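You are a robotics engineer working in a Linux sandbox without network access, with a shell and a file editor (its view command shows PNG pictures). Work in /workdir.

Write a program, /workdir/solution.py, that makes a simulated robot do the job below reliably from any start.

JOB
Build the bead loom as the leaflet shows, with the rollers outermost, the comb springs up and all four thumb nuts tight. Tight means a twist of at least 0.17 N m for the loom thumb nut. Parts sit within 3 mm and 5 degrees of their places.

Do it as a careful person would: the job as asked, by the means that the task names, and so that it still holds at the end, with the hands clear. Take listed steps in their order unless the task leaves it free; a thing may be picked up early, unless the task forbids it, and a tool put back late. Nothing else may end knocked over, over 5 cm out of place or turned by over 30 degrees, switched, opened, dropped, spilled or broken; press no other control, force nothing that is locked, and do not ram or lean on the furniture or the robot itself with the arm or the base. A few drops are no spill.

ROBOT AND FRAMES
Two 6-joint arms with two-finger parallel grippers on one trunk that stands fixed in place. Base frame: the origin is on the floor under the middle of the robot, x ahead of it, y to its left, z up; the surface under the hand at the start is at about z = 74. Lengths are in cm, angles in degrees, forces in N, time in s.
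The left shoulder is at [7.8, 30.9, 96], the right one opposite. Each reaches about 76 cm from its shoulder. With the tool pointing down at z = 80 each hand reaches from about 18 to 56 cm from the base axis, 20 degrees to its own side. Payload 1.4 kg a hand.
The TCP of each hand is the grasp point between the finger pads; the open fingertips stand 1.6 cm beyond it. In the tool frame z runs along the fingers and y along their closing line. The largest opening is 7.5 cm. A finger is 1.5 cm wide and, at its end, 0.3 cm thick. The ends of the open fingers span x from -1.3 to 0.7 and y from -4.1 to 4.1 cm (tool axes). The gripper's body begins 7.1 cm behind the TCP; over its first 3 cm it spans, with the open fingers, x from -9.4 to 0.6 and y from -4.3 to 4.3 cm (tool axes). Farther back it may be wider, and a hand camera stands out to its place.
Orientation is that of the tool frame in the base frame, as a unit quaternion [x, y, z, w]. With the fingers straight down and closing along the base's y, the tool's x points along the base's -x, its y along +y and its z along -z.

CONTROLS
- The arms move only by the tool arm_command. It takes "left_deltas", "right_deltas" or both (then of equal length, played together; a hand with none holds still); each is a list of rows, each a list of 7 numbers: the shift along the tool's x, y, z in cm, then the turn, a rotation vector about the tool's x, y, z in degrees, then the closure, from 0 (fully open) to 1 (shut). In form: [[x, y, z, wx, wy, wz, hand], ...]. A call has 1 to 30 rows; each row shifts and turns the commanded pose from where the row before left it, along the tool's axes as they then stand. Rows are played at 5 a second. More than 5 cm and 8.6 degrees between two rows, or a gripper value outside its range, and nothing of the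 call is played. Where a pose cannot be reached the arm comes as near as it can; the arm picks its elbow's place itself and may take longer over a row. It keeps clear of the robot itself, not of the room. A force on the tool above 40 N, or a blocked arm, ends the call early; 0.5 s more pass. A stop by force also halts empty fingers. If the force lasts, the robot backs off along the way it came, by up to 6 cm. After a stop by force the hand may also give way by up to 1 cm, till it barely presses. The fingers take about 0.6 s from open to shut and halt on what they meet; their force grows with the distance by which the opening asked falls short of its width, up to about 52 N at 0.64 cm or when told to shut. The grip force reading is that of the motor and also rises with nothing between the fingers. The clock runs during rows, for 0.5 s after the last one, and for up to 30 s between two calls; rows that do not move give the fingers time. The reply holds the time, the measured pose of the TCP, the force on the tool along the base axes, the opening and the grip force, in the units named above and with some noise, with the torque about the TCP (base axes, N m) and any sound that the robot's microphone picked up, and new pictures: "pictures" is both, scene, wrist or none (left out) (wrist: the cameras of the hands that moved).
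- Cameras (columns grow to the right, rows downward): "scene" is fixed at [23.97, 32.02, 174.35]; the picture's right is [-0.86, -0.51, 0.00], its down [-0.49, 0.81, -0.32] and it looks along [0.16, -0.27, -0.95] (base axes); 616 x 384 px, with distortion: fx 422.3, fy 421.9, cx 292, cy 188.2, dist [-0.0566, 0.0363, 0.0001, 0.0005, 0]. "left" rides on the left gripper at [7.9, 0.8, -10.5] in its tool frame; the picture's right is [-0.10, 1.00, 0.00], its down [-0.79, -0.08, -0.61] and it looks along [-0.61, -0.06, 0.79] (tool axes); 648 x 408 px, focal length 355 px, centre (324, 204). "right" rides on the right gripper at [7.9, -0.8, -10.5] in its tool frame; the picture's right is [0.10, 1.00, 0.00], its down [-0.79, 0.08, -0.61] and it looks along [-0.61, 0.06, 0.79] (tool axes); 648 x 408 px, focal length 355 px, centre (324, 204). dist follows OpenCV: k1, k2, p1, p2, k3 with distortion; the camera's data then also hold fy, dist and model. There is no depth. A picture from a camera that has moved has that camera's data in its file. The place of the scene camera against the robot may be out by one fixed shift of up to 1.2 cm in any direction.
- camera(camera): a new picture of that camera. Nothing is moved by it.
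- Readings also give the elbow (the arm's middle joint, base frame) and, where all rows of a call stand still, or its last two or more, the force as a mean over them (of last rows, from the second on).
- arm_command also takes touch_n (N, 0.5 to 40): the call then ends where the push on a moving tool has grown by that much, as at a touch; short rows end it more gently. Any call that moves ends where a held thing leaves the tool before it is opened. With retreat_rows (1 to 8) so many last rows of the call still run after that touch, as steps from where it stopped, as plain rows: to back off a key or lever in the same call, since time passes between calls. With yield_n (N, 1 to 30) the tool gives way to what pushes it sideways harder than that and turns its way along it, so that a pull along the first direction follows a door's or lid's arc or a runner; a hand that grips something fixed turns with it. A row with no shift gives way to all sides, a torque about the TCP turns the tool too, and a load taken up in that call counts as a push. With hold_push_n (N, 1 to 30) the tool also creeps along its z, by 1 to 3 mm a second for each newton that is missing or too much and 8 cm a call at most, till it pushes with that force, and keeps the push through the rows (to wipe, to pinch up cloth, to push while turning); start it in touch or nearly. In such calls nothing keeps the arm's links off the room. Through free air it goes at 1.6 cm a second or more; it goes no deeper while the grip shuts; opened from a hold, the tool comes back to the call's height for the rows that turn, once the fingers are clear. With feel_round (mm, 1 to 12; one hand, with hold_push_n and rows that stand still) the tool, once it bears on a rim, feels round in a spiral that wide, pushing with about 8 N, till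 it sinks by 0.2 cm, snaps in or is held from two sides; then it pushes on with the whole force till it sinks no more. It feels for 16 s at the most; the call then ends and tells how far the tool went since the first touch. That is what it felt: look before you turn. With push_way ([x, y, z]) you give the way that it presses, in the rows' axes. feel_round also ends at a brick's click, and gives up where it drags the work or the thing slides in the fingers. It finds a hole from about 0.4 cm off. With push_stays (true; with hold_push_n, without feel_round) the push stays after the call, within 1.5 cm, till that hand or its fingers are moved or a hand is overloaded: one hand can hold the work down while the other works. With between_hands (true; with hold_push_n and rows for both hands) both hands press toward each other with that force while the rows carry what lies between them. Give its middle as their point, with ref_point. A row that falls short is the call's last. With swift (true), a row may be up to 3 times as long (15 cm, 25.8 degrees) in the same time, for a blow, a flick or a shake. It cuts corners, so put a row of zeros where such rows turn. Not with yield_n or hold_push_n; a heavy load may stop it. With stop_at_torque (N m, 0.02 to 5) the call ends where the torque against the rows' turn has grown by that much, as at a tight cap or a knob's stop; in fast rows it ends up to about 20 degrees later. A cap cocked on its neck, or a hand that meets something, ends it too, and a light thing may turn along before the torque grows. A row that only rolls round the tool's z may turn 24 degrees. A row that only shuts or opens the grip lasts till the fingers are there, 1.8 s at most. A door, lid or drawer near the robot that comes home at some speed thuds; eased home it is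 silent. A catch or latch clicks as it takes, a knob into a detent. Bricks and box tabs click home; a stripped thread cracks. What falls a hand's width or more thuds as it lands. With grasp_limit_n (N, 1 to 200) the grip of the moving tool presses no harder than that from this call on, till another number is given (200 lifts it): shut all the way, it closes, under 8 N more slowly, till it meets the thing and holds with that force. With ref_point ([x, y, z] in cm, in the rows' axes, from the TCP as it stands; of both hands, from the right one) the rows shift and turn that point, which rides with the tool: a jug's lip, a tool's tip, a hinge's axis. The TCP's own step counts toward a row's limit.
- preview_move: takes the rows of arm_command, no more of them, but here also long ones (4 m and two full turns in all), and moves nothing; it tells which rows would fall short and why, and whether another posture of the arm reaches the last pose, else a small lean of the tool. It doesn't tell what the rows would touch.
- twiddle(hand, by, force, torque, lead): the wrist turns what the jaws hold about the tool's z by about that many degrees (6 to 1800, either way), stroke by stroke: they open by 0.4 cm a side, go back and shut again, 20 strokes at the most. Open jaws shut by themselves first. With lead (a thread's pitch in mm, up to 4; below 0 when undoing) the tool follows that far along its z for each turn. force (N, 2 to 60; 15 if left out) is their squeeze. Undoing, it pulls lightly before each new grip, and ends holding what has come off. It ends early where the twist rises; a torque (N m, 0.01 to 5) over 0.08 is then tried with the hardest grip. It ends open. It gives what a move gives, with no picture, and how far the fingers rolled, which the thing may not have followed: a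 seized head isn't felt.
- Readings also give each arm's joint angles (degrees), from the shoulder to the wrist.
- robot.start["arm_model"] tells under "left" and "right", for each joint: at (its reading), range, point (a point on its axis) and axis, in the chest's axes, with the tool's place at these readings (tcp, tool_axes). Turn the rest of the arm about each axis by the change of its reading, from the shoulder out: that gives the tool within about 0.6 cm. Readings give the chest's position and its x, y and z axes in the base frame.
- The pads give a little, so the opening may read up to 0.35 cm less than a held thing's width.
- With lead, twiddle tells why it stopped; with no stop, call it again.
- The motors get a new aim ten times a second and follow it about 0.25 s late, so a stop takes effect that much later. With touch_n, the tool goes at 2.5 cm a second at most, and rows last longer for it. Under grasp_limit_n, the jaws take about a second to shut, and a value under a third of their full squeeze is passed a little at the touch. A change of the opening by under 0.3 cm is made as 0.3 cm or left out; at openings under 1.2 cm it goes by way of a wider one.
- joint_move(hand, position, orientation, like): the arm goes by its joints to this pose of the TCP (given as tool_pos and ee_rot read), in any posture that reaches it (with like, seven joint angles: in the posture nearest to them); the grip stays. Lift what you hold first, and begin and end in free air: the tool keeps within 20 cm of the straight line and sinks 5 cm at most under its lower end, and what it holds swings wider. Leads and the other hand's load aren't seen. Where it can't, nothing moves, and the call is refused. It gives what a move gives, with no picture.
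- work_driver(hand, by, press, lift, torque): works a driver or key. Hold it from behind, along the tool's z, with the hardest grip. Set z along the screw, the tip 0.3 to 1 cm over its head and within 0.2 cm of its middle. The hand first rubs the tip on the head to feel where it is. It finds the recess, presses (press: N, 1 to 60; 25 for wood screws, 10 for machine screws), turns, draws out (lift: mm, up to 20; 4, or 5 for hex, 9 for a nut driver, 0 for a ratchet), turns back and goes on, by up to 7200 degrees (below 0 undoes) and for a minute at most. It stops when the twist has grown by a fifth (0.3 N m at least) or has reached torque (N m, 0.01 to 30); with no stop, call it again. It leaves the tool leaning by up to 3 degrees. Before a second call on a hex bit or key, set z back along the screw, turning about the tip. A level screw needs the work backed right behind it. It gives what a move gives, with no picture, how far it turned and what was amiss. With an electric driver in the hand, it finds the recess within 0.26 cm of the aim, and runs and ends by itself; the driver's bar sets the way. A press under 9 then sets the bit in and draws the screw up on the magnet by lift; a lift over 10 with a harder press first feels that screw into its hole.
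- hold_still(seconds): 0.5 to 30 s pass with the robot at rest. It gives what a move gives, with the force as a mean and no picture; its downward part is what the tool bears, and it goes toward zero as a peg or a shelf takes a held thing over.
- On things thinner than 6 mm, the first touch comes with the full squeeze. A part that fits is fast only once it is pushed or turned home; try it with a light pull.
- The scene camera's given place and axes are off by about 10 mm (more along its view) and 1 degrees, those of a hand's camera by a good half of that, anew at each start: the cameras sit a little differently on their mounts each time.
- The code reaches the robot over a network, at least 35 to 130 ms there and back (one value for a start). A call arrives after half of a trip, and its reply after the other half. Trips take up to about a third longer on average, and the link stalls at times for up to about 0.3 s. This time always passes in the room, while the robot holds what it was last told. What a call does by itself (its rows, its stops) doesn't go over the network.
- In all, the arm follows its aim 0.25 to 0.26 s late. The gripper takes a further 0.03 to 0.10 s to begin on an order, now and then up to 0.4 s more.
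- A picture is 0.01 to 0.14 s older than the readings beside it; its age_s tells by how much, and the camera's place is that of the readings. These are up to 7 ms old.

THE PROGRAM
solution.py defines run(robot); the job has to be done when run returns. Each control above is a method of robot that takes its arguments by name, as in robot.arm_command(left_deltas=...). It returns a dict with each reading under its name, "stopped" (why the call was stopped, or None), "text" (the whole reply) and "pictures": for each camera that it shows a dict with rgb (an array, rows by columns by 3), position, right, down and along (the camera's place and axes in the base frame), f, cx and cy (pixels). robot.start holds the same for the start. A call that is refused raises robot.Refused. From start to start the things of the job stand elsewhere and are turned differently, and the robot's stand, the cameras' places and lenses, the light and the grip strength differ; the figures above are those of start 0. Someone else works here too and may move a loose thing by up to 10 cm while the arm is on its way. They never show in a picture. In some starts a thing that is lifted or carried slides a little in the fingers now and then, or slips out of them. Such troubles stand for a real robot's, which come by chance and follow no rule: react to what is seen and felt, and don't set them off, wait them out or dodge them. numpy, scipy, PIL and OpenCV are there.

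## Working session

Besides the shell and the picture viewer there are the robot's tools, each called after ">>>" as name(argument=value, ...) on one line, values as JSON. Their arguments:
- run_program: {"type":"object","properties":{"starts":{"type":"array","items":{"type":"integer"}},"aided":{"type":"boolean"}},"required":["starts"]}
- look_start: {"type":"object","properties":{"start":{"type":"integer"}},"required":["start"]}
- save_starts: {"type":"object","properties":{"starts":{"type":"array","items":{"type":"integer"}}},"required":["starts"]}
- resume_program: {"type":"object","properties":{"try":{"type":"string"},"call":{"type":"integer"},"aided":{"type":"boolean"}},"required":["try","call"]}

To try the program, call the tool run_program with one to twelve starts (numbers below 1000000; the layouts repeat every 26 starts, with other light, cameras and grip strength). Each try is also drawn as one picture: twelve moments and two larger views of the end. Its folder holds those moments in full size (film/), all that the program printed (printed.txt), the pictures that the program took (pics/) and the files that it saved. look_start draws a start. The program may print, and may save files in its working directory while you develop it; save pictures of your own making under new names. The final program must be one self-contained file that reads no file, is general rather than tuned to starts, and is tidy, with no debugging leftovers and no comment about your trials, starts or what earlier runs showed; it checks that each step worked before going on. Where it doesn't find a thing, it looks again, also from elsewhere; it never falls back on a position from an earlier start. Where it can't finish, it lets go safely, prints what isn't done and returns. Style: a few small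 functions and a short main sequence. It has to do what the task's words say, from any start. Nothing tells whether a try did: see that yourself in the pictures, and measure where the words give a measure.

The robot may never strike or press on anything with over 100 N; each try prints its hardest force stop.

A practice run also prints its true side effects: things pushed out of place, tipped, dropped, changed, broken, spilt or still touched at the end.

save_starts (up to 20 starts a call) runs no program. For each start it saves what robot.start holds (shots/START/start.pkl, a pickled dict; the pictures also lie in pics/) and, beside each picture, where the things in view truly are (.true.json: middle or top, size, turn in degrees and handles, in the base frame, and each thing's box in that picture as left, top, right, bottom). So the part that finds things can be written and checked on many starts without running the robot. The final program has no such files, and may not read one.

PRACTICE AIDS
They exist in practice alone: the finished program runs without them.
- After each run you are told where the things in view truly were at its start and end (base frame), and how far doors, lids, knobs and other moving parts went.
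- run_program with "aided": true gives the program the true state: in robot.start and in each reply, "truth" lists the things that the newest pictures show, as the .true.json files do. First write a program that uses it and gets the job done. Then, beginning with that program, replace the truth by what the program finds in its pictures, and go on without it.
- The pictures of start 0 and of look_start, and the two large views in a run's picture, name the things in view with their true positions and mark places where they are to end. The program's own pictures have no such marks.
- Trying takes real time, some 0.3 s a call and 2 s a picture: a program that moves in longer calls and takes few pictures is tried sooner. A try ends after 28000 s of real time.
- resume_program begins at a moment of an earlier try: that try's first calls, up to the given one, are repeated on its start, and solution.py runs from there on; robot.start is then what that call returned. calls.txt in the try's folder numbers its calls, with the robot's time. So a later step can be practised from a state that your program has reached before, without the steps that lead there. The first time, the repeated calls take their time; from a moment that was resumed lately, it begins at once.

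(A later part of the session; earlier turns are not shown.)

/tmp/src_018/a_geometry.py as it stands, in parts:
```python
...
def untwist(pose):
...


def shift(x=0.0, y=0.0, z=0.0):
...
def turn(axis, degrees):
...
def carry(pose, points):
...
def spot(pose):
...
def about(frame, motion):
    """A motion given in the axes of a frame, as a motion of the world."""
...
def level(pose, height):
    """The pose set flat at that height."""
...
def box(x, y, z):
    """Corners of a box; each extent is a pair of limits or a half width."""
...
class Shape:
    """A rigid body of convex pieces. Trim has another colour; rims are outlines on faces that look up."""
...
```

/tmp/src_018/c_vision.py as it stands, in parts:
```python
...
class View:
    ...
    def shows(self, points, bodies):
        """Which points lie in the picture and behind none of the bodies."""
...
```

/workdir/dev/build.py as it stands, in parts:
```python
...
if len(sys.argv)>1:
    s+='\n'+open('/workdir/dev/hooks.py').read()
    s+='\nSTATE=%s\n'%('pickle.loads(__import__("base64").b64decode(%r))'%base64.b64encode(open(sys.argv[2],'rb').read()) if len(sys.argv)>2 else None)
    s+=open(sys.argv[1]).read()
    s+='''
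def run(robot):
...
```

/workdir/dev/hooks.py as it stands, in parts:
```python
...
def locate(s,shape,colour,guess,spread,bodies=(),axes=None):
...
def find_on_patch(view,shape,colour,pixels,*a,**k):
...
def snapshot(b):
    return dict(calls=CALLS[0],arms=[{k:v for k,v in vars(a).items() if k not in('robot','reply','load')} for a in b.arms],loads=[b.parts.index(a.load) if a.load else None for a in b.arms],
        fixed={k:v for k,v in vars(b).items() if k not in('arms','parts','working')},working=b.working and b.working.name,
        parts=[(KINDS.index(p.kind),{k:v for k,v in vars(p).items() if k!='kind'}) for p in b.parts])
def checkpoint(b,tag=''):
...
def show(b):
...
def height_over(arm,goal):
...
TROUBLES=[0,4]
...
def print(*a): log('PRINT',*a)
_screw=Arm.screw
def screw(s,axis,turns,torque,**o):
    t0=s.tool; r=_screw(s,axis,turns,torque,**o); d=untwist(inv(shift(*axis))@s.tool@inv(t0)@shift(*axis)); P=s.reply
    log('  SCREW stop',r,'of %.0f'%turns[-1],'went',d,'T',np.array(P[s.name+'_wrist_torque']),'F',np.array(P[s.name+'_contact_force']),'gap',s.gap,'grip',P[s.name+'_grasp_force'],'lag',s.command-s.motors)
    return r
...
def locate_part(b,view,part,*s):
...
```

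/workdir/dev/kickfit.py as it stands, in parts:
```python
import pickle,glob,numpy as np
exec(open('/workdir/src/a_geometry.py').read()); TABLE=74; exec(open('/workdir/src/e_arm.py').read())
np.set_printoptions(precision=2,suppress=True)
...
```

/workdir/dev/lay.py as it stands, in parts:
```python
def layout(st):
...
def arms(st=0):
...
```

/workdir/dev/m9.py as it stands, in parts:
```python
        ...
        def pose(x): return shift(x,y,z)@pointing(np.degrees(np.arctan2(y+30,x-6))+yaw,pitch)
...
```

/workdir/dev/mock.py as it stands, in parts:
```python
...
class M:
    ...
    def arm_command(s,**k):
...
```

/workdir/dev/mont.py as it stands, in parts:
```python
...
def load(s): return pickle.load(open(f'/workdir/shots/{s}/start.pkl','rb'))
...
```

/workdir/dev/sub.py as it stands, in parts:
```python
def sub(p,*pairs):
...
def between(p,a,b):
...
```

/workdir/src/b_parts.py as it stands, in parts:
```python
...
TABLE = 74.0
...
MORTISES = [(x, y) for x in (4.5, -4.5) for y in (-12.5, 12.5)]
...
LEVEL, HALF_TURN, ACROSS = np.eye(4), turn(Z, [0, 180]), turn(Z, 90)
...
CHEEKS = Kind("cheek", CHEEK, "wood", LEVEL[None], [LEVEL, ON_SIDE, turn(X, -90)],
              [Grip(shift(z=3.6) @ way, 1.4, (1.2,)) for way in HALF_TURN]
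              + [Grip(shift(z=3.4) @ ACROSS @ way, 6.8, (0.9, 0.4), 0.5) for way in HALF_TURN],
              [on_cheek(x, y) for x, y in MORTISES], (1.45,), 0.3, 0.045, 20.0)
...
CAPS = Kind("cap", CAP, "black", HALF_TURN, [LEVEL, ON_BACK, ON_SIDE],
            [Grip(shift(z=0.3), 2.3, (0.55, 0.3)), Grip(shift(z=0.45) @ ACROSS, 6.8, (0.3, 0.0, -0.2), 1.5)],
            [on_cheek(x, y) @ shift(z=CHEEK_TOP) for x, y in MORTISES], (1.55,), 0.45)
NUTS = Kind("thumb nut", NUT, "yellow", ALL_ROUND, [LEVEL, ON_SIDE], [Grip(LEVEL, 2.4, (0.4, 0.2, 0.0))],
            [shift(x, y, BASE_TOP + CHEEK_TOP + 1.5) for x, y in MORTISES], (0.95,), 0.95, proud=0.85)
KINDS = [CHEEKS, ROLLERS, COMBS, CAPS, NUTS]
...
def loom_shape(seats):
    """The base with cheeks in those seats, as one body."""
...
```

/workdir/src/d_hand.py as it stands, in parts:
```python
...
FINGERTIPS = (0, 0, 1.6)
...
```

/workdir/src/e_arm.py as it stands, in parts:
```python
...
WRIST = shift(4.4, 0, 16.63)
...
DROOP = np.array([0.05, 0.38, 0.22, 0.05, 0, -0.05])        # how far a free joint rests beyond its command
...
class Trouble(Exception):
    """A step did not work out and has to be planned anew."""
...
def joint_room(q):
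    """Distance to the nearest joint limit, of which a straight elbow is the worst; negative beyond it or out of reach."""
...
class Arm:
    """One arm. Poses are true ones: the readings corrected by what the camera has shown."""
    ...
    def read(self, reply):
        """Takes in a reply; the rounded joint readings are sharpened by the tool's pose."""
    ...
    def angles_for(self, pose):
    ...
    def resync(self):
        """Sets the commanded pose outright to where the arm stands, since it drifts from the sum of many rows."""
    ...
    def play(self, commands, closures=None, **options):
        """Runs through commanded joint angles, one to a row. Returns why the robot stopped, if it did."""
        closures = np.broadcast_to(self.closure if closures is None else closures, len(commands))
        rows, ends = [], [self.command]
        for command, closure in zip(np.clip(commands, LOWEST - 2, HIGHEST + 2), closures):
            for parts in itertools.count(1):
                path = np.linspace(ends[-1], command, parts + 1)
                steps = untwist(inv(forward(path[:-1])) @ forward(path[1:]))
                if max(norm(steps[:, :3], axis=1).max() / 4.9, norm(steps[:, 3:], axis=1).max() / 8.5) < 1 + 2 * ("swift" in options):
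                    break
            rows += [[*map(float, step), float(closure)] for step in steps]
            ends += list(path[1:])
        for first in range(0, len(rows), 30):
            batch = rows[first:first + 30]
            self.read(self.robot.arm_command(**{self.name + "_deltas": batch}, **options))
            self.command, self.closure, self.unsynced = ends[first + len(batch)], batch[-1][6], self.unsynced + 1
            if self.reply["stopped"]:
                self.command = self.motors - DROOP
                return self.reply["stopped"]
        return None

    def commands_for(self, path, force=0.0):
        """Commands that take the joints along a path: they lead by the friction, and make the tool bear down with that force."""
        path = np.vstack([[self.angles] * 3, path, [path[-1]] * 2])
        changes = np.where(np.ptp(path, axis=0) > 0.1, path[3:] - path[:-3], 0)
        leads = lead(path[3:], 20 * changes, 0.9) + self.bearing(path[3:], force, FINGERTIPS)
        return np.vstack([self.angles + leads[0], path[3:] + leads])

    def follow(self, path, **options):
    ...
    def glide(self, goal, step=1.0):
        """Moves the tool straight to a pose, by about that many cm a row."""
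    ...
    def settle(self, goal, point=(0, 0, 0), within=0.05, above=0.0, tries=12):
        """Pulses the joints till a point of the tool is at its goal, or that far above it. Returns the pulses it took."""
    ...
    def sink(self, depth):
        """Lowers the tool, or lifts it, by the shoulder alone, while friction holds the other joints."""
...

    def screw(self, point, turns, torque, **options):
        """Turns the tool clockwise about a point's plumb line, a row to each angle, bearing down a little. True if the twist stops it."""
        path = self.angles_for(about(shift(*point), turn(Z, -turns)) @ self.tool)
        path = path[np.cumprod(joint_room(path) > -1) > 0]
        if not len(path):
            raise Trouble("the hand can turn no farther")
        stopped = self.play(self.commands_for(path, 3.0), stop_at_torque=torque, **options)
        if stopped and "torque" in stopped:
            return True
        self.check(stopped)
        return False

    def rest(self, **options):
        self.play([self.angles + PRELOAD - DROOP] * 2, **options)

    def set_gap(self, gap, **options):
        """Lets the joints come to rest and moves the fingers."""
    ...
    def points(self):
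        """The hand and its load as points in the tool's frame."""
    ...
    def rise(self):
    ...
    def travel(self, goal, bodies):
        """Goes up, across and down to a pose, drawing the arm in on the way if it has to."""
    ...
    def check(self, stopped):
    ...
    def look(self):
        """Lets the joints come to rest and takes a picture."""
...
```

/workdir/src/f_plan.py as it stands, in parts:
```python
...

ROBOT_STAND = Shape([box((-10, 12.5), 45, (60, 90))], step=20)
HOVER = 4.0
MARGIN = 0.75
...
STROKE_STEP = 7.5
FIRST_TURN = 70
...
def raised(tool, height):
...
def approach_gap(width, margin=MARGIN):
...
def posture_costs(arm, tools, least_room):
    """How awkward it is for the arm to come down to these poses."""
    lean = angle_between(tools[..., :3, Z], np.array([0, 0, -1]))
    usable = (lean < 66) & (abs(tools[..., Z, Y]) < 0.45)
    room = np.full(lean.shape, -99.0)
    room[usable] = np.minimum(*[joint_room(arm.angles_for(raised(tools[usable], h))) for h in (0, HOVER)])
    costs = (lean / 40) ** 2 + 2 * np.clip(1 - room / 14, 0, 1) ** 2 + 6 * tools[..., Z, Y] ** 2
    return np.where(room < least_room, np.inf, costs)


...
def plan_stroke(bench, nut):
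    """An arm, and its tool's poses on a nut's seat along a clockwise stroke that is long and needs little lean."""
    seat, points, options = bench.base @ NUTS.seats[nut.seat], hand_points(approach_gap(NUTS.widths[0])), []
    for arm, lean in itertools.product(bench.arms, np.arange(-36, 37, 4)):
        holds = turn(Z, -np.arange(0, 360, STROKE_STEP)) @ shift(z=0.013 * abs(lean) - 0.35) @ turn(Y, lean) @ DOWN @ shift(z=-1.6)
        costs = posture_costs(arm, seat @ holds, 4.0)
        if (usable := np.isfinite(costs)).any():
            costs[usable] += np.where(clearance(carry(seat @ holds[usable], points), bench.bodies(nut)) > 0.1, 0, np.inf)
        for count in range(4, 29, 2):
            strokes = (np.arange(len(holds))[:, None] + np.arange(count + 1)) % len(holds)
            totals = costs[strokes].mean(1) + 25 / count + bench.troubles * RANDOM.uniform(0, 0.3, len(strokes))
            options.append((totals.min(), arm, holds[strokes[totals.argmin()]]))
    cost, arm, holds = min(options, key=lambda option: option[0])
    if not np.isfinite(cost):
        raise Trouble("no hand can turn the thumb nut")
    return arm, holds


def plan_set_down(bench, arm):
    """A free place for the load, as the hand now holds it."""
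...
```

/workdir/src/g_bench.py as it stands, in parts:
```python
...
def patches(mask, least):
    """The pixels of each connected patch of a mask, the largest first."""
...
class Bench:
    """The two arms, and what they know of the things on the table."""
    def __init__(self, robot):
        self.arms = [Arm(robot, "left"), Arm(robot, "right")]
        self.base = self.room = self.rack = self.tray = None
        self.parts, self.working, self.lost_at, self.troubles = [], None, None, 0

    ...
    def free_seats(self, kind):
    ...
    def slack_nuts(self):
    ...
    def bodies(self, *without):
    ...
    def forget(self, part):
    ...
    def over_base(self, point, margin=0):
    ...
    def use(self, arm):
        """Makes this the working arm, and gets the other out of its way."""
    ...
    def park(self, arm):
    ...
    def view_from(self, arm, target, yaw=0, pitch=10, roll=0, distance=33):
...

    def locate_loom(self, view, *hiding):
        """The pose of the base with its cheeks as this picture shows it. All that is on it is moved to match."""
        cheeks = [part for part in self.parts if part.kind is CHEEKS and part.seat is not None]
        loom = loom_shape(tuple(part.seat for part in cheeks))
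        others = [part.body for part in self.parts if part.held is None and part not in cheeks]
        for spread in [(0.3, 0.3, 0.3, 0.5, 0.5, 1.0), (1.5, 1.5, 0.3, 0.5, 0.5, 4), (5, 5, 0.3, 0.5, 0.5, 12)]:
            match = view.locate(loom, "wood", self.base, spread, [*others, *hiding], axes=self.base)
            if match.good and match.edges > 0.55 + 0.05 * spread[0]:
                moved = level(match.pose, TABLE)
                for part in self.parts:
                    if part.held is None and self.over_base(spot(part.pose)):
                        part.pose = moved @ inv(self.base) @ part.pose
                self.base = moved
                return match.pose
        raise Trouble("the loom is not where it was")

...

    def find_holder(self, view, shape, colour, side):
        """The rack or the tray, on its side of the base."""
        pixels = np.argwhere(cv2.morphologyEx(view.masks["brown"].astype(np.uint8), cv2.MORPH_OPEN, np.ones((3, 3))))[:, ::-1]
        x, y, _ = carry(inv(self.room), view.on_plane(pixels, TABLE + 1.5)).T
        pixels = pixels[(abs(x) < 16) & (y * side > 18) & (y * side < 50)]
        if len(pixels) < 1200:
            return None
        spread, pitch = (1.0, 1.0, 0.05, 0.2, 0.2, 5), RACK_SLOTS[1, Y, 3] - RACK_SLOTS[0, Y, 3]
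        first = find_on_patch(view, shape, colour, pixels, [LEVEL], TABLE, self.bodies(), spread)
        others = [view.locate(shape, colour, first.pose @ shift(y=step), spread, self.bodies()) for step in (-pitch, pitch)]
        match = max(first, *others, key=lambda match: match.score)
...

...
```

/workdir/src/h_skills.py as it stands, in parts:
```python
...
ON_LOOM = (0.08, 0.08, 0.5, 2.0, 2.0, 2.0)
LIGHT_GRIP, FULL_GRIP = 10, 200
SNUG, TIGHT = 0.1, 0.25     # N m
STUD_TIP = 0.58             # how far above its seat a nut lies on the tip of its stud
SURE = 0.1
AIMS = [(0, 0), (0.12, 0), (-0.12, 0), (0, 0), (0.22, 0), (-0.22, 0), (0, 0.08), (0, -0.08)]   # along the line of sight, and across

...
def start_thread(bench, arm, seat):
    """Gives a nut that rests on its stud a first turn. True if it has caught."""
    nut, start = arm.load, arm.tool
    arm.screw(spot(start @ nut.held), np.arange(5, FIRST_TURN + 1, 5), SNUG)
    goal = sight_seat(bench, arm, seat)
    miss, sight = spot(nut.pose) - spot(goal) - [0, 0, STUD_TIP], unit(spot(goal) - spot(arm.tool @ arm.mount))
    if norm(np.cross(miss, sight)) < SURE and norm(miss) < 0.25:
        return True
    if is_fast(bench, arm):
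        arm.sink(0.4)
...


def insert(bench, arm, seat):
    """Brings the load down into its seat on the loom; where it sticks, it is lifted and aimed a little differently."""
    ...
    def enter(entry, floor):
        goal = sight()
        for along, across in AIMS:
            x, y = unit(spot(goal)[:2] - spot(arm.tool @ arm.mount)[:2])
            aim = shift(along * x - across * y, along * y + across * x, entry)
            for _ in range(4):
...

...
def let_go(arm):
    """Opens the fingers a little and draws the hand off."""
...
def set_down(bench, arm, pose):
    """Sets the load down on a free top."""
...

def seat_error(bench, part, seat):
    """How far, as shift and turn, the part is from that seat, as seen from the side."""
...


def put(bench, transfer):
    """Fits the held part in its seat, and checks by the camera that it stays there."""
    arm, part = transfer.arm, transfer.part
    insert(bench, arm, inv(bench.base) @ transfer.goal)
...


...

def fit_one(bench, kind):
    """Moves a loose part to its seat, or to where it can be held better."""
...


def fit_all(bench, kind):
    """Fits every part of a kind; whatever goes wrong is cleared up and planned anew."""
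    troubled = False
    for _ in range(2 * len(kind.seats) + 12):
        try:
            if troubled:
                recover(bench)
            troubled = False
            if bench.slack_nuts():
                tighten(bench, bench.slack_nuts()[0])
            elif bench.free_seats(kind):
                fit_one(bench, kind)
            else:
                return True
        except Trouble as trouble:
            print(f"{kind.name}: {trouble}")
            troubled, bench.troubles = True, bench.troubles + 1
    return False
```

```bash
cd /workdir; python3 - <<'E'
exec(open('dev/lib.py').read())
R=[r for r in pickle.load(open('runs/022_start2/R.pkl','rb')) if r[5] and r[0]>-40]
T=np.array([r[6] for r in R]); z=np.array([r[1] for r in R])
for zz in (76,86):
    res=[]
    for a in np.arange(-6,4,.5):
        for d in np.arange(-2,22,1.):
            x=carry(T[z==zz],np.array([[a,0,-d]]))[:,0,0]; res.append((np.ptp(x),a,d,x.min(),x.max()))
    print(zz,np.array(sorted(res)[:4]))
pk=[]
for s in range(26):
    for f in glob.glob('shots/%d/**/*.true.json'%s,recursive=True)[:0]: print(f)
exec(open('dev/lay.py').read())
for s in range(26):
    base,parts=layout(s); p=min(parts,key=lambda p:p.pose[0,3]); pk.append('%s %.0f,%.0f'%(p.kind.name[:3],*spot(p.pose)[:2]))
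print(pk)
E
```

```text
76 [[ 5.96 -4.   16.   21.91 27.86]
 [ 5.97 -3.5  15.   21.87 27.83]
 [ 6.15 -4.   15.   22.14 28.29]
 [ 6.17 -3.5  16.   21.87 28.03]]
86 [[ 2.72 -0.5   0.   18.44 21.16]
 [ 2.77  0.   -1.   18.41 21.18]
 [ 3.    0.    0.   18.   21.  ]
 [ 3.12 -0.5  -1.   18.16 21.28]]
['thu 34,-38', 'che 37,37', 'thu 26,-16', 'com 26,-34', 'com 41,-41', 'che 31,43', 'com 31,-29', 'com 32,-37', 'rol 26,-41', 'rol 36,-38', 'che 37,45', 'thu 32,-9', 'com 29,-32', 'rol 31,-12', 'thu 32,-8', 'rol 31,-26', 'com 30,-30', 'rol 31,-25', 'com 36,-35', 'rol 34,-12', 'com 27,-37', 'thu 25,-12', 'rol 42,-23', 'com 34,-24', 'cap 34,-16', 'thu 36,-3']
```

```bash
cd /workdir; grep -A1 "held thing" runs/020_*/log.txt | grep -v PRINT | sed -E 's/runs.//; s/.log.txt//; s/; the commanded.*//; s/ +/ /g' | cut -c1-220; for s in 14 19 25; do echo == $s; grep SCREW runs/020_start$s/log.txt | tail -9 | sed -E 's/ +/ /g; s/\[ /[/g' | cut -c1-200; done
```

```text
020_start14:[316 657s] TEXT arm_command stopped in row 16 (left hand): the held thing left the tool
020_start14:[316 657s] TROUBLE in tighten stopped in row 16 (left hand): the held thing left the tool
020_start14-[316 657s] CHECKPOINT trouble real 894 cpu 31
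--
020_start19:[305 686s] TEXT arm_command stopped in row 11 (left hand): the held thing left the tool
020_start19:[305 686s] TROUBLE in tighten stopped in row 11 (left hand): the held thing left the tool
020_start19-[305 686s] CHECKPOINT trouble real 953 cpu 43
--
020_start19:[318 717s] TEXT arm_command stopped in row 13 (left hand): the held thing left the tool
020_start19:[318 717s] TROUBLE in tighten stopped in row 13 (left hand): the held thing left the tool
020_start19-[318 717s] CHECKPOINT trouble real 996 cpu 43
== 14
[279 570s] SCREW stop False of 210 went [0. -0.1 -0.13 0.04 -0.18 150.38] T [-0.01 -0.03 0.14] F [1.9 -0.8 -0.1] gap 2.31 grip 7.3 lag [-0.29 -1.23 1.31 1.06 0.56 -1.27]
[285 586s] SCREW stop False of 210 went [0.01 -0.04 -0.29 0.17 -0.03 150.21] T [0. -0.02 0.07] F [2.3 -1.4 -0.1] gap 2.31 grip 6.3 lag [0.4 -1.39 1.25 1.16 0.68 -0.97]
[302 624s] SCREW stop False of 210 went [0.18 0.46 -0.31 0.05 -1.35 150.96] T [-0.01 -0.02 0.09] F [4.4 -0.9 1.5] gap 2.31 grip 8.5 lag [0.15 -1.43 1.21 1.42 -0.13 -1.51]
[309 641s] SCREW stop False of 210 went [0.22 0.5 -0.24 -0.15 -1.48 150.6 ] T [0.03 -0.01 0.13] F [5.7 -1.3 1.9] gap 2.31 grip 6.7 lag [0.12 -1.29 1.09 1.45 -0.22 -1.14]
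[329 692s] SCREW stop False of 210 went [0.27 0.75 -0.15 0.01 -2.33 150.73] T [-0.04 -0.02 0.07] F [-3.1 2.8 0.8] gap 2.22 grip 9.1 lag [-0.75 1.91 -0.55 1.09 -0.59 -1.24]
[336 710s] SCREW stop False of 210 went [-0.07 -0.4 -0.41 0.37 0.73 150.24] T [-0.01 -0.05 0.08] F [-3. 1.1 1.1] gap 2.34 grip 9.7 lag [-0.19 1.57 -0.47 1.12 1.45 -1.23]
[345 730s] SCREW stop False of 210 went [-0.17 -0.24 -0.41 0.62 0.57 150.1 ] T [-0.04 -0.02 0.1 ] F [-4. 0.9 0.8] gap 2.34 grip 9.1 lag [-0.29 1.72 -0.73 1.01 1.34 -0.98]
[353 744s] SCREW stop True of 210 went [0.25 0.19 -0.11 0.45 -1.02 -16.39] T [0.03 -0.07 0.09] F [-4.1 0.4 -0.1] gap 2.46 grip 14.0 lag [-0.05 -0.38 -0.22 -0.05 0. 0.05]
[362 756s] SCREW stop True of 16 went [-0.04 -0.03 -0.02 0.07 -0.1 -1. ] T [0. -0.03 0.21] F [-0.3 -0.9 0. ] gap 2.25 grip 56.4 lag [-0.05 -0.38 -0.22 -0.05 0. 0.05]
== 19
[236 525s] SCREW stop False of 210 went [-0.03 -0.04 -0.08 0.14 -0.48 150.37] T [-0.01 0.01 0.08] F [0.8 -0.9 3.3] gap 2.3 grip 10.0 lag [0.61 -1.15 1.15 -0.75 -0.98 -1.35]
[243 541s] SCREW stop False of 210 went [-0.01 -0.02 -0.04 0.14 0.47 150.56] T [-0.02 0.02 0.03] F [2.3 0.1 3. ] gap 2.3 grip 9.7 lag [0.23 -1.17 1.41 -1.04 -1.37 -1.15]
[250 557s] SCREW stop False of 210 went [0.03 -0.04 -0.07 0.1 -0.28 150.15] T [-0.04 -0.01 0.03] F [0.5 -0.4 1.7] gap 2.3 grip 9.8 lag [0.53 -1.2 1.29 -0.84 0.1 -1.04]
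[258 574s] SCREW stop False of 210 went [-0.04 -0.09 -0.08 -0.1 0.34 150.55] T [-0.01 0.05 0.03] F [1.5 0.2 3.7] gap 2.3 grip 13.1 lag [0.39 -1.04 1.1 -0.67 -1.46 -1.3 ]
[264 589s] SCREW stop False of 210 went [0.02 0.01 -0.05 -0.25 -0.64 150.97] T [0.03 0. 0.2 ] F [1.6 -1.3 2.2] gap 2.3 grip 13.2 lag [0.58 -1.06 1.06 -0.47 -0.07 -1.92]
[271 606s] SCREW stop False of 210 went [0.12 0.29 -0.13 -0.4 -0.33 151.19] T [0. 0.05 0.21] F [2.4 -0.1 1.9] gap 2.3 grip 10.0 lag [0.03 -1.19 1.08 -0.27 -0.81 -1.54]
[277 618s] SCREW stop True of 210 went [0.18 0.22 -0.13 0.43 0.63 -33.38] T [-0.06 -0.09 -0.14] F [2. 1.3 5. ] gap 2.35 grip 10.6 lag [-0.05 -0.38 -0.22 -0.05 0. 0.05]
[293 655s] SCREW stop False of 210 went [0. 0.16 -0.24 0.04 -0.24 150.8 ] T [0. -0.02 0.09] F [3.2 0.8 0.6] gap 2.35 grip 11.0 lag [-0.61 -1.29 0.97 1.47 -1.69 -1.36]
[300 672s] SCREW stop False of 210 went [0.06 0.53 -0.12 0.52 -1.16 150.75] T [0.03 -0.04 0.12] F [3.6 1.1 2. ] gap 2.35 grip 10.0 lag [-0.86 -1.45 1.42 0.88 -2.41 -1.07]
== 25
[299 561s] SCREW stop False of 120 went [-0.08 -0.21 -0.08 -0.39 -0.01 -120.01] T [-0.02 -0.06 0.08] F [-5.2 0.8 1.7] gap 2.29 grip 11.7 lag [0.5 2.18 -0.27 1.57 -0. -0.95]
[308 576s] SCREW stop False of 120 went [-0.13 -0.2 -0.13 -0.43 0.03 -119.92] T [0. -0.02 0.06] F [-4.6 1.6 2.3] gap 2.29 grip 11.2 lag [0.51 2.34 -0.65 1.81 0. -1.07]
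[315 590s] SCREW stop False of 120 went [-0.11 -0.24 -0.15 -0.23 -0.06 -120.05] T [-0.08 -0.07 0.06] F [-5. 1.9 1.4] gap 2.29 grip 12.1 lag [0.57 2.38 -0.78 2.03 -0.06 -0.96]
[324 606s] SCREW stop False of 120 went [-0.1 -0.28 -0.11 -0.17 0.1 -119.85] T [0. 0.01 0.04] F [-3.6 1. 2.6] gap 2.29 grip 11.3 lag [0.66 2.31 -0.53 1.87 -0.2 -1.26]
[332 621s] SCREW stop False of 120 went [-0.17 -0.3 -0.15 -0.26 -0.09 -119.93] T [-0.06 -0.02 0.09] F [-3.5 1.7 1.5] gap 2.29 grip 11.8 lag [0.65 2.58 -1.16 2.36 -0.05 -1.2 ]
[341 636s] SCREW stop False of 120 went [-0.08 -0.17 -0.13 -0.17 0.12 -119.69] T [-0.07 -0.04 0.06] F [-5.3 2.3 1.8] gap 2.29 grip 11.6 lag [0.55 2.45 -0.83 2.11 -0.2 -1.3 ]
[347 649s] SCREW stop False of 120 went [-0.11 -0.25 -0.13 -0.18 -0.34 -119.65] T [-0.04 -0.03 0.05] F [-5.2 0.9 1.1] gap 2.29 grip 12.2 lag [0.57 2.92 -1.83 2.99 -0.06 -1.45]
[356 665s] SCREW stop False of 120 went [-0.21 -0.17 -0.11 -0.33 0.14 -119.89] T [-0.05 -0.03 0.06] F [-4.6 0.3 1.8] gap 2.29 grip 12.0 lag [0.56 2.62 -1.1 2.04 -0.1 -1.13]
[364 680s] SCREW stop False of 120 went [-0.03 0.03 -0.15 0.02 0.28 -119.57] T [-0.02 -0.1 0.03] F [-5. 1.7 1.5] gap 2.29 grip 11.8 lag [0.4 2.58 -1.1 2.17 -0.36 -1.21]
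```

```bash
cd /workdir; cp -r src /tmp/src_020; python3 - <<'E'
exec(open('dev/sub.py').read())
# ---- arm
sub('src/e_arm.py',
('''            self.read(self.robot.arm_command(**{self.name + "_deltas": batch}, **options))
            self.command, self.closure, self.unsynced = ends[first + len(batch)], batch[-1][6], self.unsynced + 1
            if self.reply["stopped"]:
                self.command = self.motors - DROOP
                return self.reply["stopped"]
        return None
''','''            self.read(self.robot.arm_command(**{self.name + "_deltas": batch}, **options))
            self.command, self.closure, self.unsynced = ends[first + len(batch)], batch[-1][6], self.unsynced + 1
            if stopped := self.reply["stopped"]:
                self.command = self.motors - DROOP
                return stopped
            if "out of reach" in self.reply["text"]:
                self.command = self.motors - DROOP
                self.resync()
                if abs(ends[-1] - self.motors).max() > 4:
                    return "the arm falls short"
                break
        return None
'''),
(between('src/e_arm.py','    def screw(','    def rest('),'''    def screw(self, point, turns, **options):
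        """Turns the tool clockwise about a point's plumb line, a row to each angle, bearing down a little.

        Returns the twist that it meets in the end, or NaN if the twist has stopped it or made the pads slip.
        """
        path = self.angles_for(about(shift(*point), turn(Z, -turns)) @ self.tool)
        path = path[np.cumprod(joint_room(path) > -1) > 0]
        if not len(path):
            raise Trouble("the hand can turn no farther")
        stopped = self.play(self.commands_for(path, 3.0), **options)
        if stopped and ("torque" in stopped or "held thing" in stopped):
            return np.nan
        self.check(stopped)
        return self.reply[self.name + "_wrist_torque"][Z]

'''))
# ---- plan
sub('src/f_plan.py',
('ROBOT_STAND = Shape([box((-10, 12.5), 45, (60, 90))], step=20)\n','ROBOT_STAND = Shape([box((-10, 12.5), 60, (60, 90)), box((-10, 18.5), 60, (60, 82))], step=20)\nNEAREST_WRIST = 26.3\n'),
('usable = (lean < 66) & (abs(tools[..., Z, Y]) < 0.45)','usable = (lean < 66) & (abs(tools[..., Z, Y]) < 0.45) & ((tools @ inv(WRIST))[..., X, 3] > NEAREST_WRIST)'),
('shift(z=0.013 * abs(lean) - 0.35)','shift(z=0.013 * abs(lean) - 0.22)'))
sub('src/b_parts.py',('for x, y in MORTISES], (1.55,), 0.45)','for x, y in MORTISES], (1.55,), 0.8)'))
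# ---- skills
sub('src/h_skills.py',
('''LIGHT_GRIP, FULL_GRIP = 10, 200
SNUG, TIGHT = 0.1, 0.25     # N m
''','''LIGHT_GRIP, FULL_GRIP = 25, 200
SNUG, FREE, TIGHT = 0.1, 0.16, 0.28     # N m: the rise that ends a stroke, and what the wrist reads at a free and at a tight nut
'''),
('SURE = 0.1\n','ON_TIP = 0.1                # and how near to there it has to be seen for its thread to have caught\n'),
('< SURE and','< ON_TIP and'),
('np.arange(5, FIRST_TURN + 1, 5), SNUG)','np.arange(5, FIRST_TURN + 1, 5), stop_at_torque=SNUG)'),
('''            goal = sight()
            if start_thread(bench, arm, seat) if kind is NUTS else height_over(arm, goal) < max(kind.drop, floor + 0.3):
                return
''','''            low_enough = max(kind.drop + 0.25 * (height_over(arm, goal) < 0.15), floor + 0.3)
            goal = sight()
            if start_thread(bench, arm, seat) if kind is NUTS else height_over(arm, goal) < low_enough:
                return
'''),
(between('src/h_skills.py','def put(','def fit_one('),'''def release(bench, arm, seat):
    """Lets go of the load in that seat, and checks by the camera that it stays there."""
    part = arm.load
    let_go(arm)
    part.proof = 0.0
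    error = seat_error(bench, part, seat)
    if norm(error[:2]) > 0.25 or abs(error[Z]) > part.kind.proud or norm(error[3:]) > 4:
        raise Trouble(f"the {part.kind.name} does not sit right")
    part.seat, part.pose, bench.troubles = seat, bench.base @ part.kind.seats[seat], 0


def put(bench, transfer):
    """Fits the held part in its seat."""
    insert(bench, transfer.arm, inv(bench.base) @ transfer.goal)
    release(bench, transfer.arm, transfer.seat)


def twist_home(arm, point):
    """Turns a snug nut on in small steps. True once it resists firmly, False if it proves to run free."""
    twists = []
    for _ in range(14):
        twists.append(np.nan_to_num(arm.screw(point, np.array([1.15, 2.3]))))
        if len(twists) > 2 and max(twists[-3:]) < FREE:
            return False
        if len(twists) > 2 and np.median(twists[-3:]) > TIGHT:
            return True
    return False


def swing_back(arm, holds):
    """Takes the open fingers back over the top of the nut, to the first hold of the stroke."""
    reached = norm(untwist(inv(arm.tool) @ holds)[:, 3:], axis=1).argmin()
    back = np.r_[reached, reached, np.arange(reached, 0, -2), 0, 0, 0, 0, 0]
    lifts = np.r_[0.7, np.full(len(back) - 4, 1.4), 0.9, 0.4, 0]
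    arm.follow(arm.angles_for(shift(z=lifts) @ holds[back]), swift=True)


def tighten(bench, nut):
    """Runs a nut down its stud in strokes with a light grip, and makes it tight with the full grip."""
    arm, holds = plan_stroke(bench, nut)
    gap, snug = approach_gap(NUTS.widths[0]), False

    def sight():
        view = arm.look()
        seat = bench.locate_loom(view) @ NUTS.seats[nut.seat]
        nut.pose = seat @ shift(z=np.clip(nut.pose[Z, 3] - seat[Z, 3], 0, STUD_TIP))
        if not bench.locate_part(view, nut, ON_LOOM).good:
            raise Trouble("the thumb nut does not show on its stud")
        height = np.clip(nut.pose[Z, 3] - seat[Z, 3], 0, STUD_TIP)
        return seat @ shift(z=height), height

    bench.use(arm)
    arm.set_gap(gap)
    arm.travel(raised(bench.base @ NUTS.seats[nut.seat] @ holds[0], 2.5), bench.bodies())
    arm.glide(sight()[0] @ holds[0], 0.4)
    for _ in range(int(10 * 360 / STROKE_STEP / len(holds)) + 3):
        place, height = sight()
        arm.settle(place @ holds[0], FINGERTIPS, 0.15, tries=4)
        arm.set_gap(0, grasp_limit_n=FULL_GRIP if snug else LIGHT_GRIP)
        if abs(arm.gap - NUTS.widths[0]) > 0.5:
            raise Trouble("the fingers missed the thumb nut")
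        if snug:
            nut.tight, snug = twist_home(arm, spot(place)) and height < 0.3, False
        else:
            snug = not arm.screw(spot(place), np.arange(2, len(holds), 2) * STROKE_STEP, stop_at_torque=SNUG, swift=True) < FREE
        arm.set_gap(gap)
        if nut.tight:
            arm.glide(raised(arm.tool, 2.0), 0.5)
            bench.troubles = 0
            return
        swing_back(arm, place @ holds)
    raise Trouble("the thumb nut does not get tight")


def seat_under(bench, kind, pose):
    """The free seat into which a part in that pose has found its way, if any."""
    for seat in bench.free_seats(kind):
        miss = spot(pose) - spot(bench.base @ kind.seats[seat])
        if norm(miss[:2]) < 0.4 and miss[Z] < kind.entries[-1] - 0.25:
            return seat
    return None


def recover(bench):
    """After trouble: leaves the working hand empty and up, and finds again what has gone astray."""
    arm = bench.working
    part = arm.load
    arm.resync()
    if part is None:
        arm.set_gap(approach_gap(arm.gap) if arm.closure == 1 else arm.gap)
    elif (seat := seat_under(bench, part.kind, arm.tool @ part.held)) is not None:
        release(bench, arm, seat)
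    elif arm.gap < part.width - 0.6:
        part.pose, arm.load = arm.tool @ part.held, None
        bench.forget(part)
    arm.rise()
    bench.find_loom()
    if arm.load:
        set_down(bench, arm, plan_set_down(bench, arm))
        arm.rise()
    for nut in bench.slack_nuts():
        seat_error(bench, nut, nut.seat)


'''),
('''        put(bench, transfer)
        bench.troubles = 0
''','''        put(bench, transfer)
'''))
sub('src/h_skills.py',(between('src/h_skills.py','def fit_all(',None),'''def fit_all(bench, kind):
    """Fits every part of a kind; whatever goes wrong is cleared up and planned anew. True if all are in."""
    troubled = False
    for _ in range(2 * len(kind.seats) + 16):
        try:
            if troubled:
                recover(bench)
            troubled = False
            if bench.slack_nuts():
                tighten(bench, bench.slack_nuts()[0])
            elif bench.free_seats(kind):
                fit_one(bench, kind)
            else:
                return True
        except (Trouble, bench.robot.Refused) as trouble:
            print(f"{kind.name}: {trouble}")
            troubled, bench.troubles = True, bench.troubles + 1
    return False


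# ---------------------------------------------------------------- the job

def get_ready(bench):
    """Calibrates both arms and looks over the table. True if that has worked."""
    steps = [functools.partial(bench.park, bench.arms[1])]
    steps += [functools.partial(bench.calibrate, arm) for arm in bench.arms] + [bench.survey]
    for _ in range(4):
        try:
            for arm in bench.arms:
                arm.resync()
            while steps:
                steps[0]()
                steps.pop(0)
            return True
        except (Trouble, bench.robot.Refused) as trouble:
            print(f"getting ready: {trouble}")
    return False


def finish(bench):
    """Leaves both hands empty and clear of the work, and tells what is not done."""
    for arm in bench.arms:
        for step in [recover] * 2 + [lay_down]:
            with contextlib.suppress(Trouble, bench.robot.Refused):
                if arm.load:
                    step(bench)
        with contextlib.suppress(Trouble, bench.robot.Refused):
            if arm is bench.working:
                arm.set_gap(approach_gap(arm.gap) if arm.closure == 1 else arm.gap)
                bench.park(arm)
    undone = [f"{len(bench.free_seats(kind))} x {kind.name} not fitted" for kind in KINDS if bench.free_seats(kind)]
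    undone += ["a thumb nut is not tight"] * len(bench.slack_nuts())
    print("Not done: " + ", ".join(undone) if undone else "The loom is built.")


def run(robot):
    bench = Bench(robot)
    if get_ready(bench):
        for kind in KINDS:
            if not fit_all(bench, kind):
                break
    finish(bench)
'''))
sub('src/h_skills.py',('def seat_error(','''def lay_down(bench):
    """The last resort for a load that has no proper place: it is lowered onto the mat before the base."""
    arm = bench.working
    lowest = carry(arm.tool, arm.points())[:, Z].min()
    place = spot(bench.base @ shift(-11.5, 0, 3))
    arm.travel(shift(*place - np.r_[spot(arm.tool)[:2], lowest]) @ arm.tool, bench.bodies())
    arm.sink(2.8)
    let_go(arm)


def seat_error('''))
# ---- bench
sub('src/g_bench.py',
('        self.arms = [Arm(robot, "left"), Arm(robot, "right")]\n','        self.robot, self.arms = robot, [Arm(robot, "left"), Arm(robot, "right")]\n'),
(between('src/g_bench.py','    def locate_loom(','    def find_holder('),'''    def loom(self):
        """The base with its cheeks as one shape, and the bodies of all other parts that lie somewhere."""
        cheeks = [part for part in self.parts if part.kind is CHEEKS and part.seat is not None]
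        others = [part.body for part in self.parts if part.held is None and part not in cheeks]
        return loom_shape(tuple(part.seat for part in cheeks)), others

    def move_base(self, pose):
        """Notes where the base is, and moves all that is on it to match."""
        moved = level(pose, TABLE)
        for part in self.parts:
            if part.held is None and self.over_base(spot(part.pose)):
                part.pose = moved @ inv(self.base) @ part.pose
        self.base = moved

    def locate_loom(self, view, *hiding):
        """The pose of the base with its cheeks as this picture shows it."""
        loom, others = self.loom()
        for spread in [(0.3, 0.3, 0.3, 0.5, 0.5, 1.0), (1.5, 1.5, 0.3, 0.5, 0.5, 4), (5, 5, 0.3, 0.5, 0.5, 12)]:
            match = view.locate(loom, "wood", self.base, spread, [*others, *hiding], axes=self.base)
            if match.good and match.edges > 0.55 + 0.05 * spread[0]:
                self.move_base(match.pose)
                return match.pose
        raise Trouble("the loom is not where it was")

    def find_loom(self):
        """Looks at the whole loom from above, from one side after another, till it shows."""
        for yaw in (0, 35, -35, 60, -60):
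            if view := self.view_from(self.working, spot(self.base), yaw, 15, 0, 38):
                with contextlib.suppress(Trouble):
                    return self.locate_loom(view)
                for pixels in patches(view.masks["wood"], 4000)[:1]:
                    match = find_on_patch(view, self.loom()[0], "wood", pixels, [LEVEL], TABLE, [], (2, 2, 0.3, 0.5, 0.5, 6))
                    if match.good and match.edges > 0.65:
                        self.move_base(max(match.pose @ HALF_TURN, key=lambda pose: pose[:3, X] @ self.base[:3, X]))
        raise Trouble("the loom is not to be seen")

'''))
sub('dev/hooks.py',("k not in('arms','parts','working')","k not in('arms','parts','working','robot')"),
('''def screw(s,axis,turns,torque,**o):
    t0=s.tool; r=_screw(s,axis,turns,torque,**o);''','''def screw(s,axis,turns,**o):
    t0=s.tool; r=_screw(s,axis,turns,**o);'''))
sub('dev/build.py',("    s+=open(sys.argv[1]).read()\n","    s+='\\njob=run\\n'+open(sys.argv[1]).read()\n"))
E
cat > dev/m10.py <<'E'
def main(robot):
    TROUBLES[1]=14; MAXCALLS[0]=2600
    job(robot)
_gr=get_ready
def get_ready(b):
    r=_gr(b); show(b); checkpoint(b,'ready'); return r
E
python3 dev/build.py dev/m10.py; cat dev/dryall.sh; time python3 dev/dry.py 2 21 8
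```

```text
cd /workdir; (python3 dev/dry.py 0 1 2 3 4 5 6 7 8 9 10 11 12 > /tmp/a.txt 2>&1 &  python3 dev/dry.py 13 14 15 16 17 18 19 20 21 22 23 24 25 > /tmp/b.txt 2>&1; wait); cat /tmp/a.txt /tmp/b.txt | sed 's/(3 known)//; s/(0\.[0-9])//g' | cut -c1-260
2 | CHEl(2.6) r0(0.0) l2(1.0) l1(0.0) l3(0.0) | r0(0.1) r1(1.8) | r0(0.6) r1(1.9) | l1(1.2) l3(0.7) r0(1.4) r2(0.7) | (3 known) l1(0.5) <l 0/210> r0(0.0) <r 0/210> r2(0.0) <r 0/210> 14s 353
21 | l0(1.8) l1(0.0) l2(0.1) l3(0.0) | r0(0.1) r1(3.4) | r0(0.0) COMr(3.9) l1(0.0) | l1(0.0) l3(0.8) E r0(3.3) r2(1.4) | (3 known) l1(0.0) <l 0/210> r0(0.4) <r 8/210> r2(0.1) <r 0/210> 15s 354
8 | l0(1.5) l1(0.0) l2(0.1) l3(0.0) | r1(1.8) r0(0.1) | r0(0.0) r1(2.5) | r0(1.1) l1(0.2) r2(0.6) l3(0.7) | (3 known) r0(0.0) <r 0/210> r2(0.0) <r 0/210> THUr(2.7) l1(0.0) <l 0/210> 20s 357
real	0m49.006s
user	1m13.997s
sys	0m3.026s
```

```bash
cd /workdir; cat > dev/m8.py <<'E'
def main(robot):
    h=int(round(robot.start['left_tool_pos'][0]*100)); seat=h%4; TROUBLES[1]=3; MAXCALLS[0]=380
    Bench.free_seats=lambda b,kind:[s for s in [seat] if kind in (CHEEKS,CAPS,NUTS) and s not in {p.seat for p in b.parts if p.kind is kind}]
    job(robot)
E
python3 dev/build.py dev/m8.py; (nohup bash dev/dryall.sh > /tmp/dry.txt 2>&1 &)
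```

```text
(no output)
```

>>> run_program(starts=[2,5,10,14,19], aided=true)

```text
start 2: the program ran to its end; ended at 759 s after 361 calls; force stops 0; side effects: none; picture: runs/023_start2/film.png
truly, at the start (base frame, cm): loom base middle [40.2, 0.0, 75.1], turned -90.0 degrees; loom cheek middle [36.0, 32.7, 78.5], turned -112.0 degrees; saddle cap middle [53.5, 17.1, 74.7], turned 37.0 degrees; loom cheek middle [41.1, 30.7, 78.5], turned 68.0 degrees; saddle cap middle [54.1, 5.4, 74.7], turned -92.0 degrees; loom cheek middle [46.2, 28.6, 78.5], turned -112.0 degrees; saddle cap middle [54.8, -5.8, 74.7], turned -88.0 degrees; loom cheek middle [51.3, 26.6, 78.5], turned -112.0 degrees; saddle cap middle [55.0, -20.3, 74.7], turned -76.0 degrees; warp roller middle [35.2, -23.8, 75.9], turned -90.0 degrees; comb bar middle [43.3, -42.7, 75.2], turned -44.0 degrees; warp roller middle [54.2, -39.6, 75.2], turned 148.0 degrees; comb bar middle [29.6, -44.0, 75.2], turned -67.0 degrees; loom thumb nut middle [48.3, -23.8, 74.7], turned 96.0 degrees; loom thumb nut middle [25.5, -16.3, 74.7], turned -149.0 degrees; loom thumb nut middle [55.8, -29.5, 74.7], turned -120.0 degrees
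truly, at the end (base frame, cm): loom base middle [40.2, 0.0, 75.1], turned -90.0 degrees; loom cheek middle [35.7, 12.5, 78.7], turned 90.0 degrees; saddle cap middle [35.6, 12.6, 81.3], turned -90.0 degrees; loom cheek middle [41.1, 30.7, 78.5], turned 68.0 degrees; saddle cap middle [54.1, 5.4, 74.7], turned -92.0 degrees; loom cheek middle [46.2, 28.6, 78.5], turned -112.0 degrees; saddle cap middle [54.8, -5.8, 74.7], turned -88.0 degrees; loom cheek middle [51.3, 26.6, 78.5], turned -112.0 degrees; saddle cap middle [55.0, -20.3, 74.7], turned -76.0 degrees; warp roller middle [35.2, -23.8, 75.9], turned -90.0 degrees; comb bar middle [43.3, -42.7, 75.2], turned -44.0 degrees; warp roller middle [54.2, -39.6, 75.2], turned 148.0 degrees; comb bar middle [29.6, -44.0, 75.2], turned -67.0 degrees; loom thumb nut middle [48.3, -23.8, 74.7], turned 96.0 degrees; loom thumb nut middle [51.0, -34.5, 74.7], turned 140.0 degrees; loom thumb nut middle [35.7, 12.5, 82.7], turned -58.0 degrees

start 5: the program ran to its end; ended at 507 s after 226 calls; force stops 0; side effects: none; picture: runs/023_start5/film.png
truly, at the start (base frame, cm): loom base middle [36.7, 10.6, 75.1], turned -90.0 degrees; loom cheek middle [30.9, 43.4, 78.5], turned -104.0 degrees; saddle cap middle [50.8, 29.0, 74.7], turned -71.0 degrees; loom cheek middle [36.2, 42.1, 78.5], turned 76.0 degrees; saddle cap middle [49.5, 16.6, 74.7], turned -73.0 degrees; loom cheek middle [41.6, 40.7, 78.5], turned -104.0 degrees; saddle cap middle [52.3, 7.5, 74.7], turned -117.0 degrees; loom cheek middle [46.9, 39.4, 78.5], turned -104.0 degrees; saddle cap middle [52.7, -28.6, 74.7], turned 164.0 degrees; warp roller middle [31.0, -13.0, 75.9], turned -90.0 degrees; comb bar middle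 [31.0, -23.2, 75.9], turned -90.0 degrees; warp roller middle [43.7, -33.3, 75.2], turned 153.0 degrees; comb bar middle [31.0, -27.8, 75.9], turned -90.0 degrees; loom thumb nut middle [55.5, -14.7, 74.7], turned 62.0 degrees; loom thumb nut middle [47.8, -15.2, 74.7], turned -36.0 degrees; loom thumb nut middle [55.8, -23.1, 74.7], turned 49.0 degrees
truly, at the end (base frame, cm): loom base middle [36.7, 10.6, 75.1], turned -90.0 degrees; loom cheek middle [30.9, 43.4, 78.5], turned -104.0 degrees; saddle cap middle [50.8, 29.0, 74.7], turned -71.0 degrees; loom cheek middle [32.2, -1.9, 78.7], turned -90.0 degrees; saddle cap middle [32.2, -2.0, 81.3], turned -90.0 degrees; loom cheek middle [41.6, 40.7, 78.5], turned -104.0 degrees; saddle cap middle [52.3, 7.5, 74.7], turned -117.0 degrees; loom cheek middle [46.9, 39.4, 78.5], turned -104.0 degrees; saddle cap middle [52.7, -28.6, 74.7], turned 164.0 degrees; warp roller middle [31.0, -13.0, 75.9], turned -90.0 degrees; comb bar middle [31.0, -23.2, 75.9], turned -90.0 degrees; warp roller middle [43.7, -33.3, 75.2], turned 153.0 degrees; comb bar middle [31.0, -27.8, 75.9], turned -90.0 degrees; loom thumb nut middle [55.5, -14.7, 74.7], turned 62.0 degrees; loom thumb nut middle [31.9, -1.8, 83.3], turned -74.0 degrees; loom thumb nut middle [55.8, -23.1, 74.7], turned 49.0 degrees

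start 10: the program ran to its end; ended at 663 s after 381 calls; force stops 0; side effects: none; picture: runs/023_start10/film.png
truly, at the start (base frame, cm): loom base middle [47.3, 14.2, 75.1], turned -90.0 degrees; loom cheek middle [37.4, 44.9, 78.5], turned -91.0 degrees; saddle cap middle [59.6, 31.7, 74.7], turned -97.0 degrees; loom cheek middle [42.9, 44.8, 78.5], turned 89.0 degrees; saddle cap middle [62.2, 17.8, 74.7], turned -81.0 degrees; loom cheek middle [48.4, 44.7, 78.5], turned -91.0 degrees; saddle cap middle [60.8, 9.2, 74.7], turned -90.0 degrees; loom cheek middle [53.9, 44.6, 78.5], turned -91.0 degrees; saddle cap middle [61.7, -1.1, 74.7], turned -92.0 degrees; warp roller middle [41.8, -9.5, 75.9], turned -87.0 degrees; comb bar middle [42.3, -19.7, 75.9], turned -87.0 degrees; warp roller middle [42.0, -14.9, 75.9], turned -87.0 degrees; comb bar middle [47.7, -28.9, 75.2], turned 128.0 degrees; loom thumb nut middle [53.8, -28.9, 74.7], turned -41.0 degrees; loom thumb nut middle [55.2, -8.0, 74.7], turned 21.0 degrees; loom thumb nut middle [64.8, -26.6, 74.7], turned 159.0 degrees
truly, at the end (base frame, cm): loom base middle [47.3, 14.1, 75.1], turned -90.0 degrees; loom cheek middle [51.7, 1.6, 78.7], turned -90.0 degrees; saddle cap middle [51.8, 1.6, 81.3], turned -90.0 degrees; loom cheek middle [42.9, 44.8, 78.5], turned 89.0 degrees; saddle cap middle [62.2, 17.8, 74.7], turned -81.0 degrees; loom cheek middle [48.4, 44.7, 78.5], turned -91.0 degrees; saddle cap middle [60.8, 9.2, 74.7], turned -90.0 degrees; loom cheek middle [53.9, 44.6, 78.5], turned -91.0 degrees; saddle cap middle [61.7, -1.1, 74.7], turned -92.0 degrees; warp roller middle [41.8, -9.5, 75.9], turned -87.0 degrees; comb bar middle [42.3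, -19.7, 75.9], turned -87.0 degrees; warp roller middle [42.0, -14.9, 75.9], turned -87.0 degrees; comb bar middle [44.4, -33.6, 75.2], turned 128.0 degrees; loom thumb nut middle [51.7, 1.6, 82.9], turned 161.0 degrees; loom thumb nut middle [55.2, -8.0, 74.7], turned 21.0 degrees; loom thumb nut middle [64.8, -26.6, 74.7], turned 159.0 degrees

start 14: the program ran to its end; ended at 657 s after 328 calls; force stops 0; side effects: none; picture: runs/023_start14/film.png
truly, at the start (base frame, cm): loom base middle [47.3, 7.1, 75.1], turned -90.0 degrees; loom cheek middle [38.3, 36.5, 78.5], turned -89.0 degrees; saddle cap middle [61.1, 22.1, 74.7], turned -101.0 degrees; loom cheek middle [43.8, 36.6, 78.5], turned 91.0 degrees; saddle cap middle [61.6, 11.6, 74.7], turned -122.0 degrees; loom cheek middle [49.3, 36.7, 78.5], turned -89.0 degrees; saddle cap middle [62.5, 2.8, 74.7], turned -83.0 degrees; loom cheek middle [54.8, 36.7, 78.5], turned -89.0 degrees; saddle cap middle [60.7, -8.9, 74.7], turned -89.0 degrees; warp roller middle [40.1, -13.9, 75.5], turned 43.0 degrees; comb bar middle [42.3, -26.9, 75.9], turned -90.0 degrees; warp roller middle [54.9, -35.8, 75.2], turned -96.0 degrees; comb bar middle [42.3, -31.5, 75.9], turned -90.0 degrees; loom thumb nut middle [64.9, -26.6, 74.7], turned -45.0 degrees; loom thumb nut middle [60.9, -21.8, 74.7], turned -125.0 degrees; loom thumb nut middle [32.2, -8.1, 74.7], turned -135.0 degrees
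truly, at the end (base frame, cm): loom base middle [47.3, 7.1, 75.1], turned -90.0 degrees; loom cheek middle [51.7, 19.6, 78.7], turned 90.0 degrees; saddle cap middle [51.7, 19.6, 81.3], turned -90.0 degrees; loom cheek middle [43.8, 36.6, 78.5], turned 91.0 degrees; saddle cap middle [61.6, 11.6, 74.7], turned -122.0 degrees; loom cheek middle [49.3, 36.7, 78.5], turned -89.0 degrees; saddle cap middle [62.5, 2.8, 74.7], turned -83.0 degrees; loom cheek middle [54.8, 36.7, 78.5], turned -89.0 degrees; saddle cap middle [60.7, -8.9, 74.7], turned -89.0 degrees; warp roller middle [40.1, -13.9, 75.5], turned 43.0 degrees; comb bar middle [42.3, -26.9, 75.9], turned -90.0 degrees; warp roller middle [54.9, -35.8, 75.2], turned -96.0 degrees; comb bar middle [42.3, -31.5, 75.9], turned -90.0 degrees; loom thumb nut middle [64.9, -26.6, 74.7], turned -45.0 degrees; loom thumb nut middle [60.9, -21.8, 74.7], turned -125.0 degrees; loom thumb nut middle [51.7, 19.6, 82.7], turned 76.0 degrees

start 19: the program ran to its end; ended at 750 s after 334 calls; force stops 0; side effects: none; picture: runs/023_start19/film.png
truly, at the start (base frame, cm): loom base middle [47.3, 14.2, 75.1], turned -90.0 degrees; loom cheek middle [40.6, 43.9, 78.5], turned -86.0 degrees; saddle cap middle [62.3, 30.2, 74.7], turned -105.0 degrees; loom cheek middle [46.1, 44.3, 78.5], turned 94.0 degrees; saddle cap middle [33.7, -0.3, 74.7], turned 129.0 degrees; loom cheek middle [51.5, 44.7, 78.5], turned -86.0 degrees; saddle cap middle [62.2, 13.5, 74.7], turned -81.0 degrees; loom cheek middle [57.0, 45.2, 78.5], turned -86.0 degrees; saddle cap middle [62.2, -0.3, 74.7], turned -104.0 degrees; warp roller middle [33.6, -11.7, 75.2], turned 150.0 degrees; comb bar middle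 [66.3, -20.4, 75.2], turned 162.0 degrees; warp roller middle [42.3, -15.0, 75.9], turned -90.0 degrees; comb bar middle [35.2, -29.1, 75.2], turned 179.0 degrees; loom thumb nut middle [54.4, -8.4, 74.7], turned -173.0 degrees; loom thumb nut middle [64.7, -8.3, 74.7], turned -124.0 degrees; loom thumb nut middle [50.8, -29.5, 74.7], turned -80.0 degrees
truly, at the end (base frame, cm): loom base middle [47.2, 14.1, 75.1], turned -90.0 degrees; loom cheek middle [42.6, 26.6, 78.7], turned 90.0 degrees; saddle cap middle [62.3, 30.2, 74.7], turned -105.0 degrees; loom cheek middle [46.1, 44.3, 78.5], turned 94.0 degrees; saddle cap middle [42.6, 26.7, 81.3], turned -90.0 degrees; loom cheek middle [51.5, 44.7, 78.5], turned -86.0 degrees; saddle cap middle [62.2, 13.5, 74.7], turned -81.0 degrees; loom cheek middle [57.0, 45.2, 78.5], turned -86.0 degrees; saddle cap middle [62.2, -0.3, 74.7], turned -104.0 degrees; warp roller middle [33.6, -11.7, 75.2], turned 150.0 degrees; comb bar middle [66.3, -20.4, 75.2], turned 162.0 degrees; warp roller middle [42.3, -15.0, 75.9], turned -90.0 degrees; comb bar middle [35.2, -29.1, 75.2], turned 179.0 degrees; loom thumb nut middle [56.3, -17.4, 74.7], turned -158.0 degrees; loom thumb nut middle [64.7, -8.3, 74.7], turned -124.0 degrees; loom thumb nut middle [42.6, 26.6, 82.7], turned -21.0 degrees
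```

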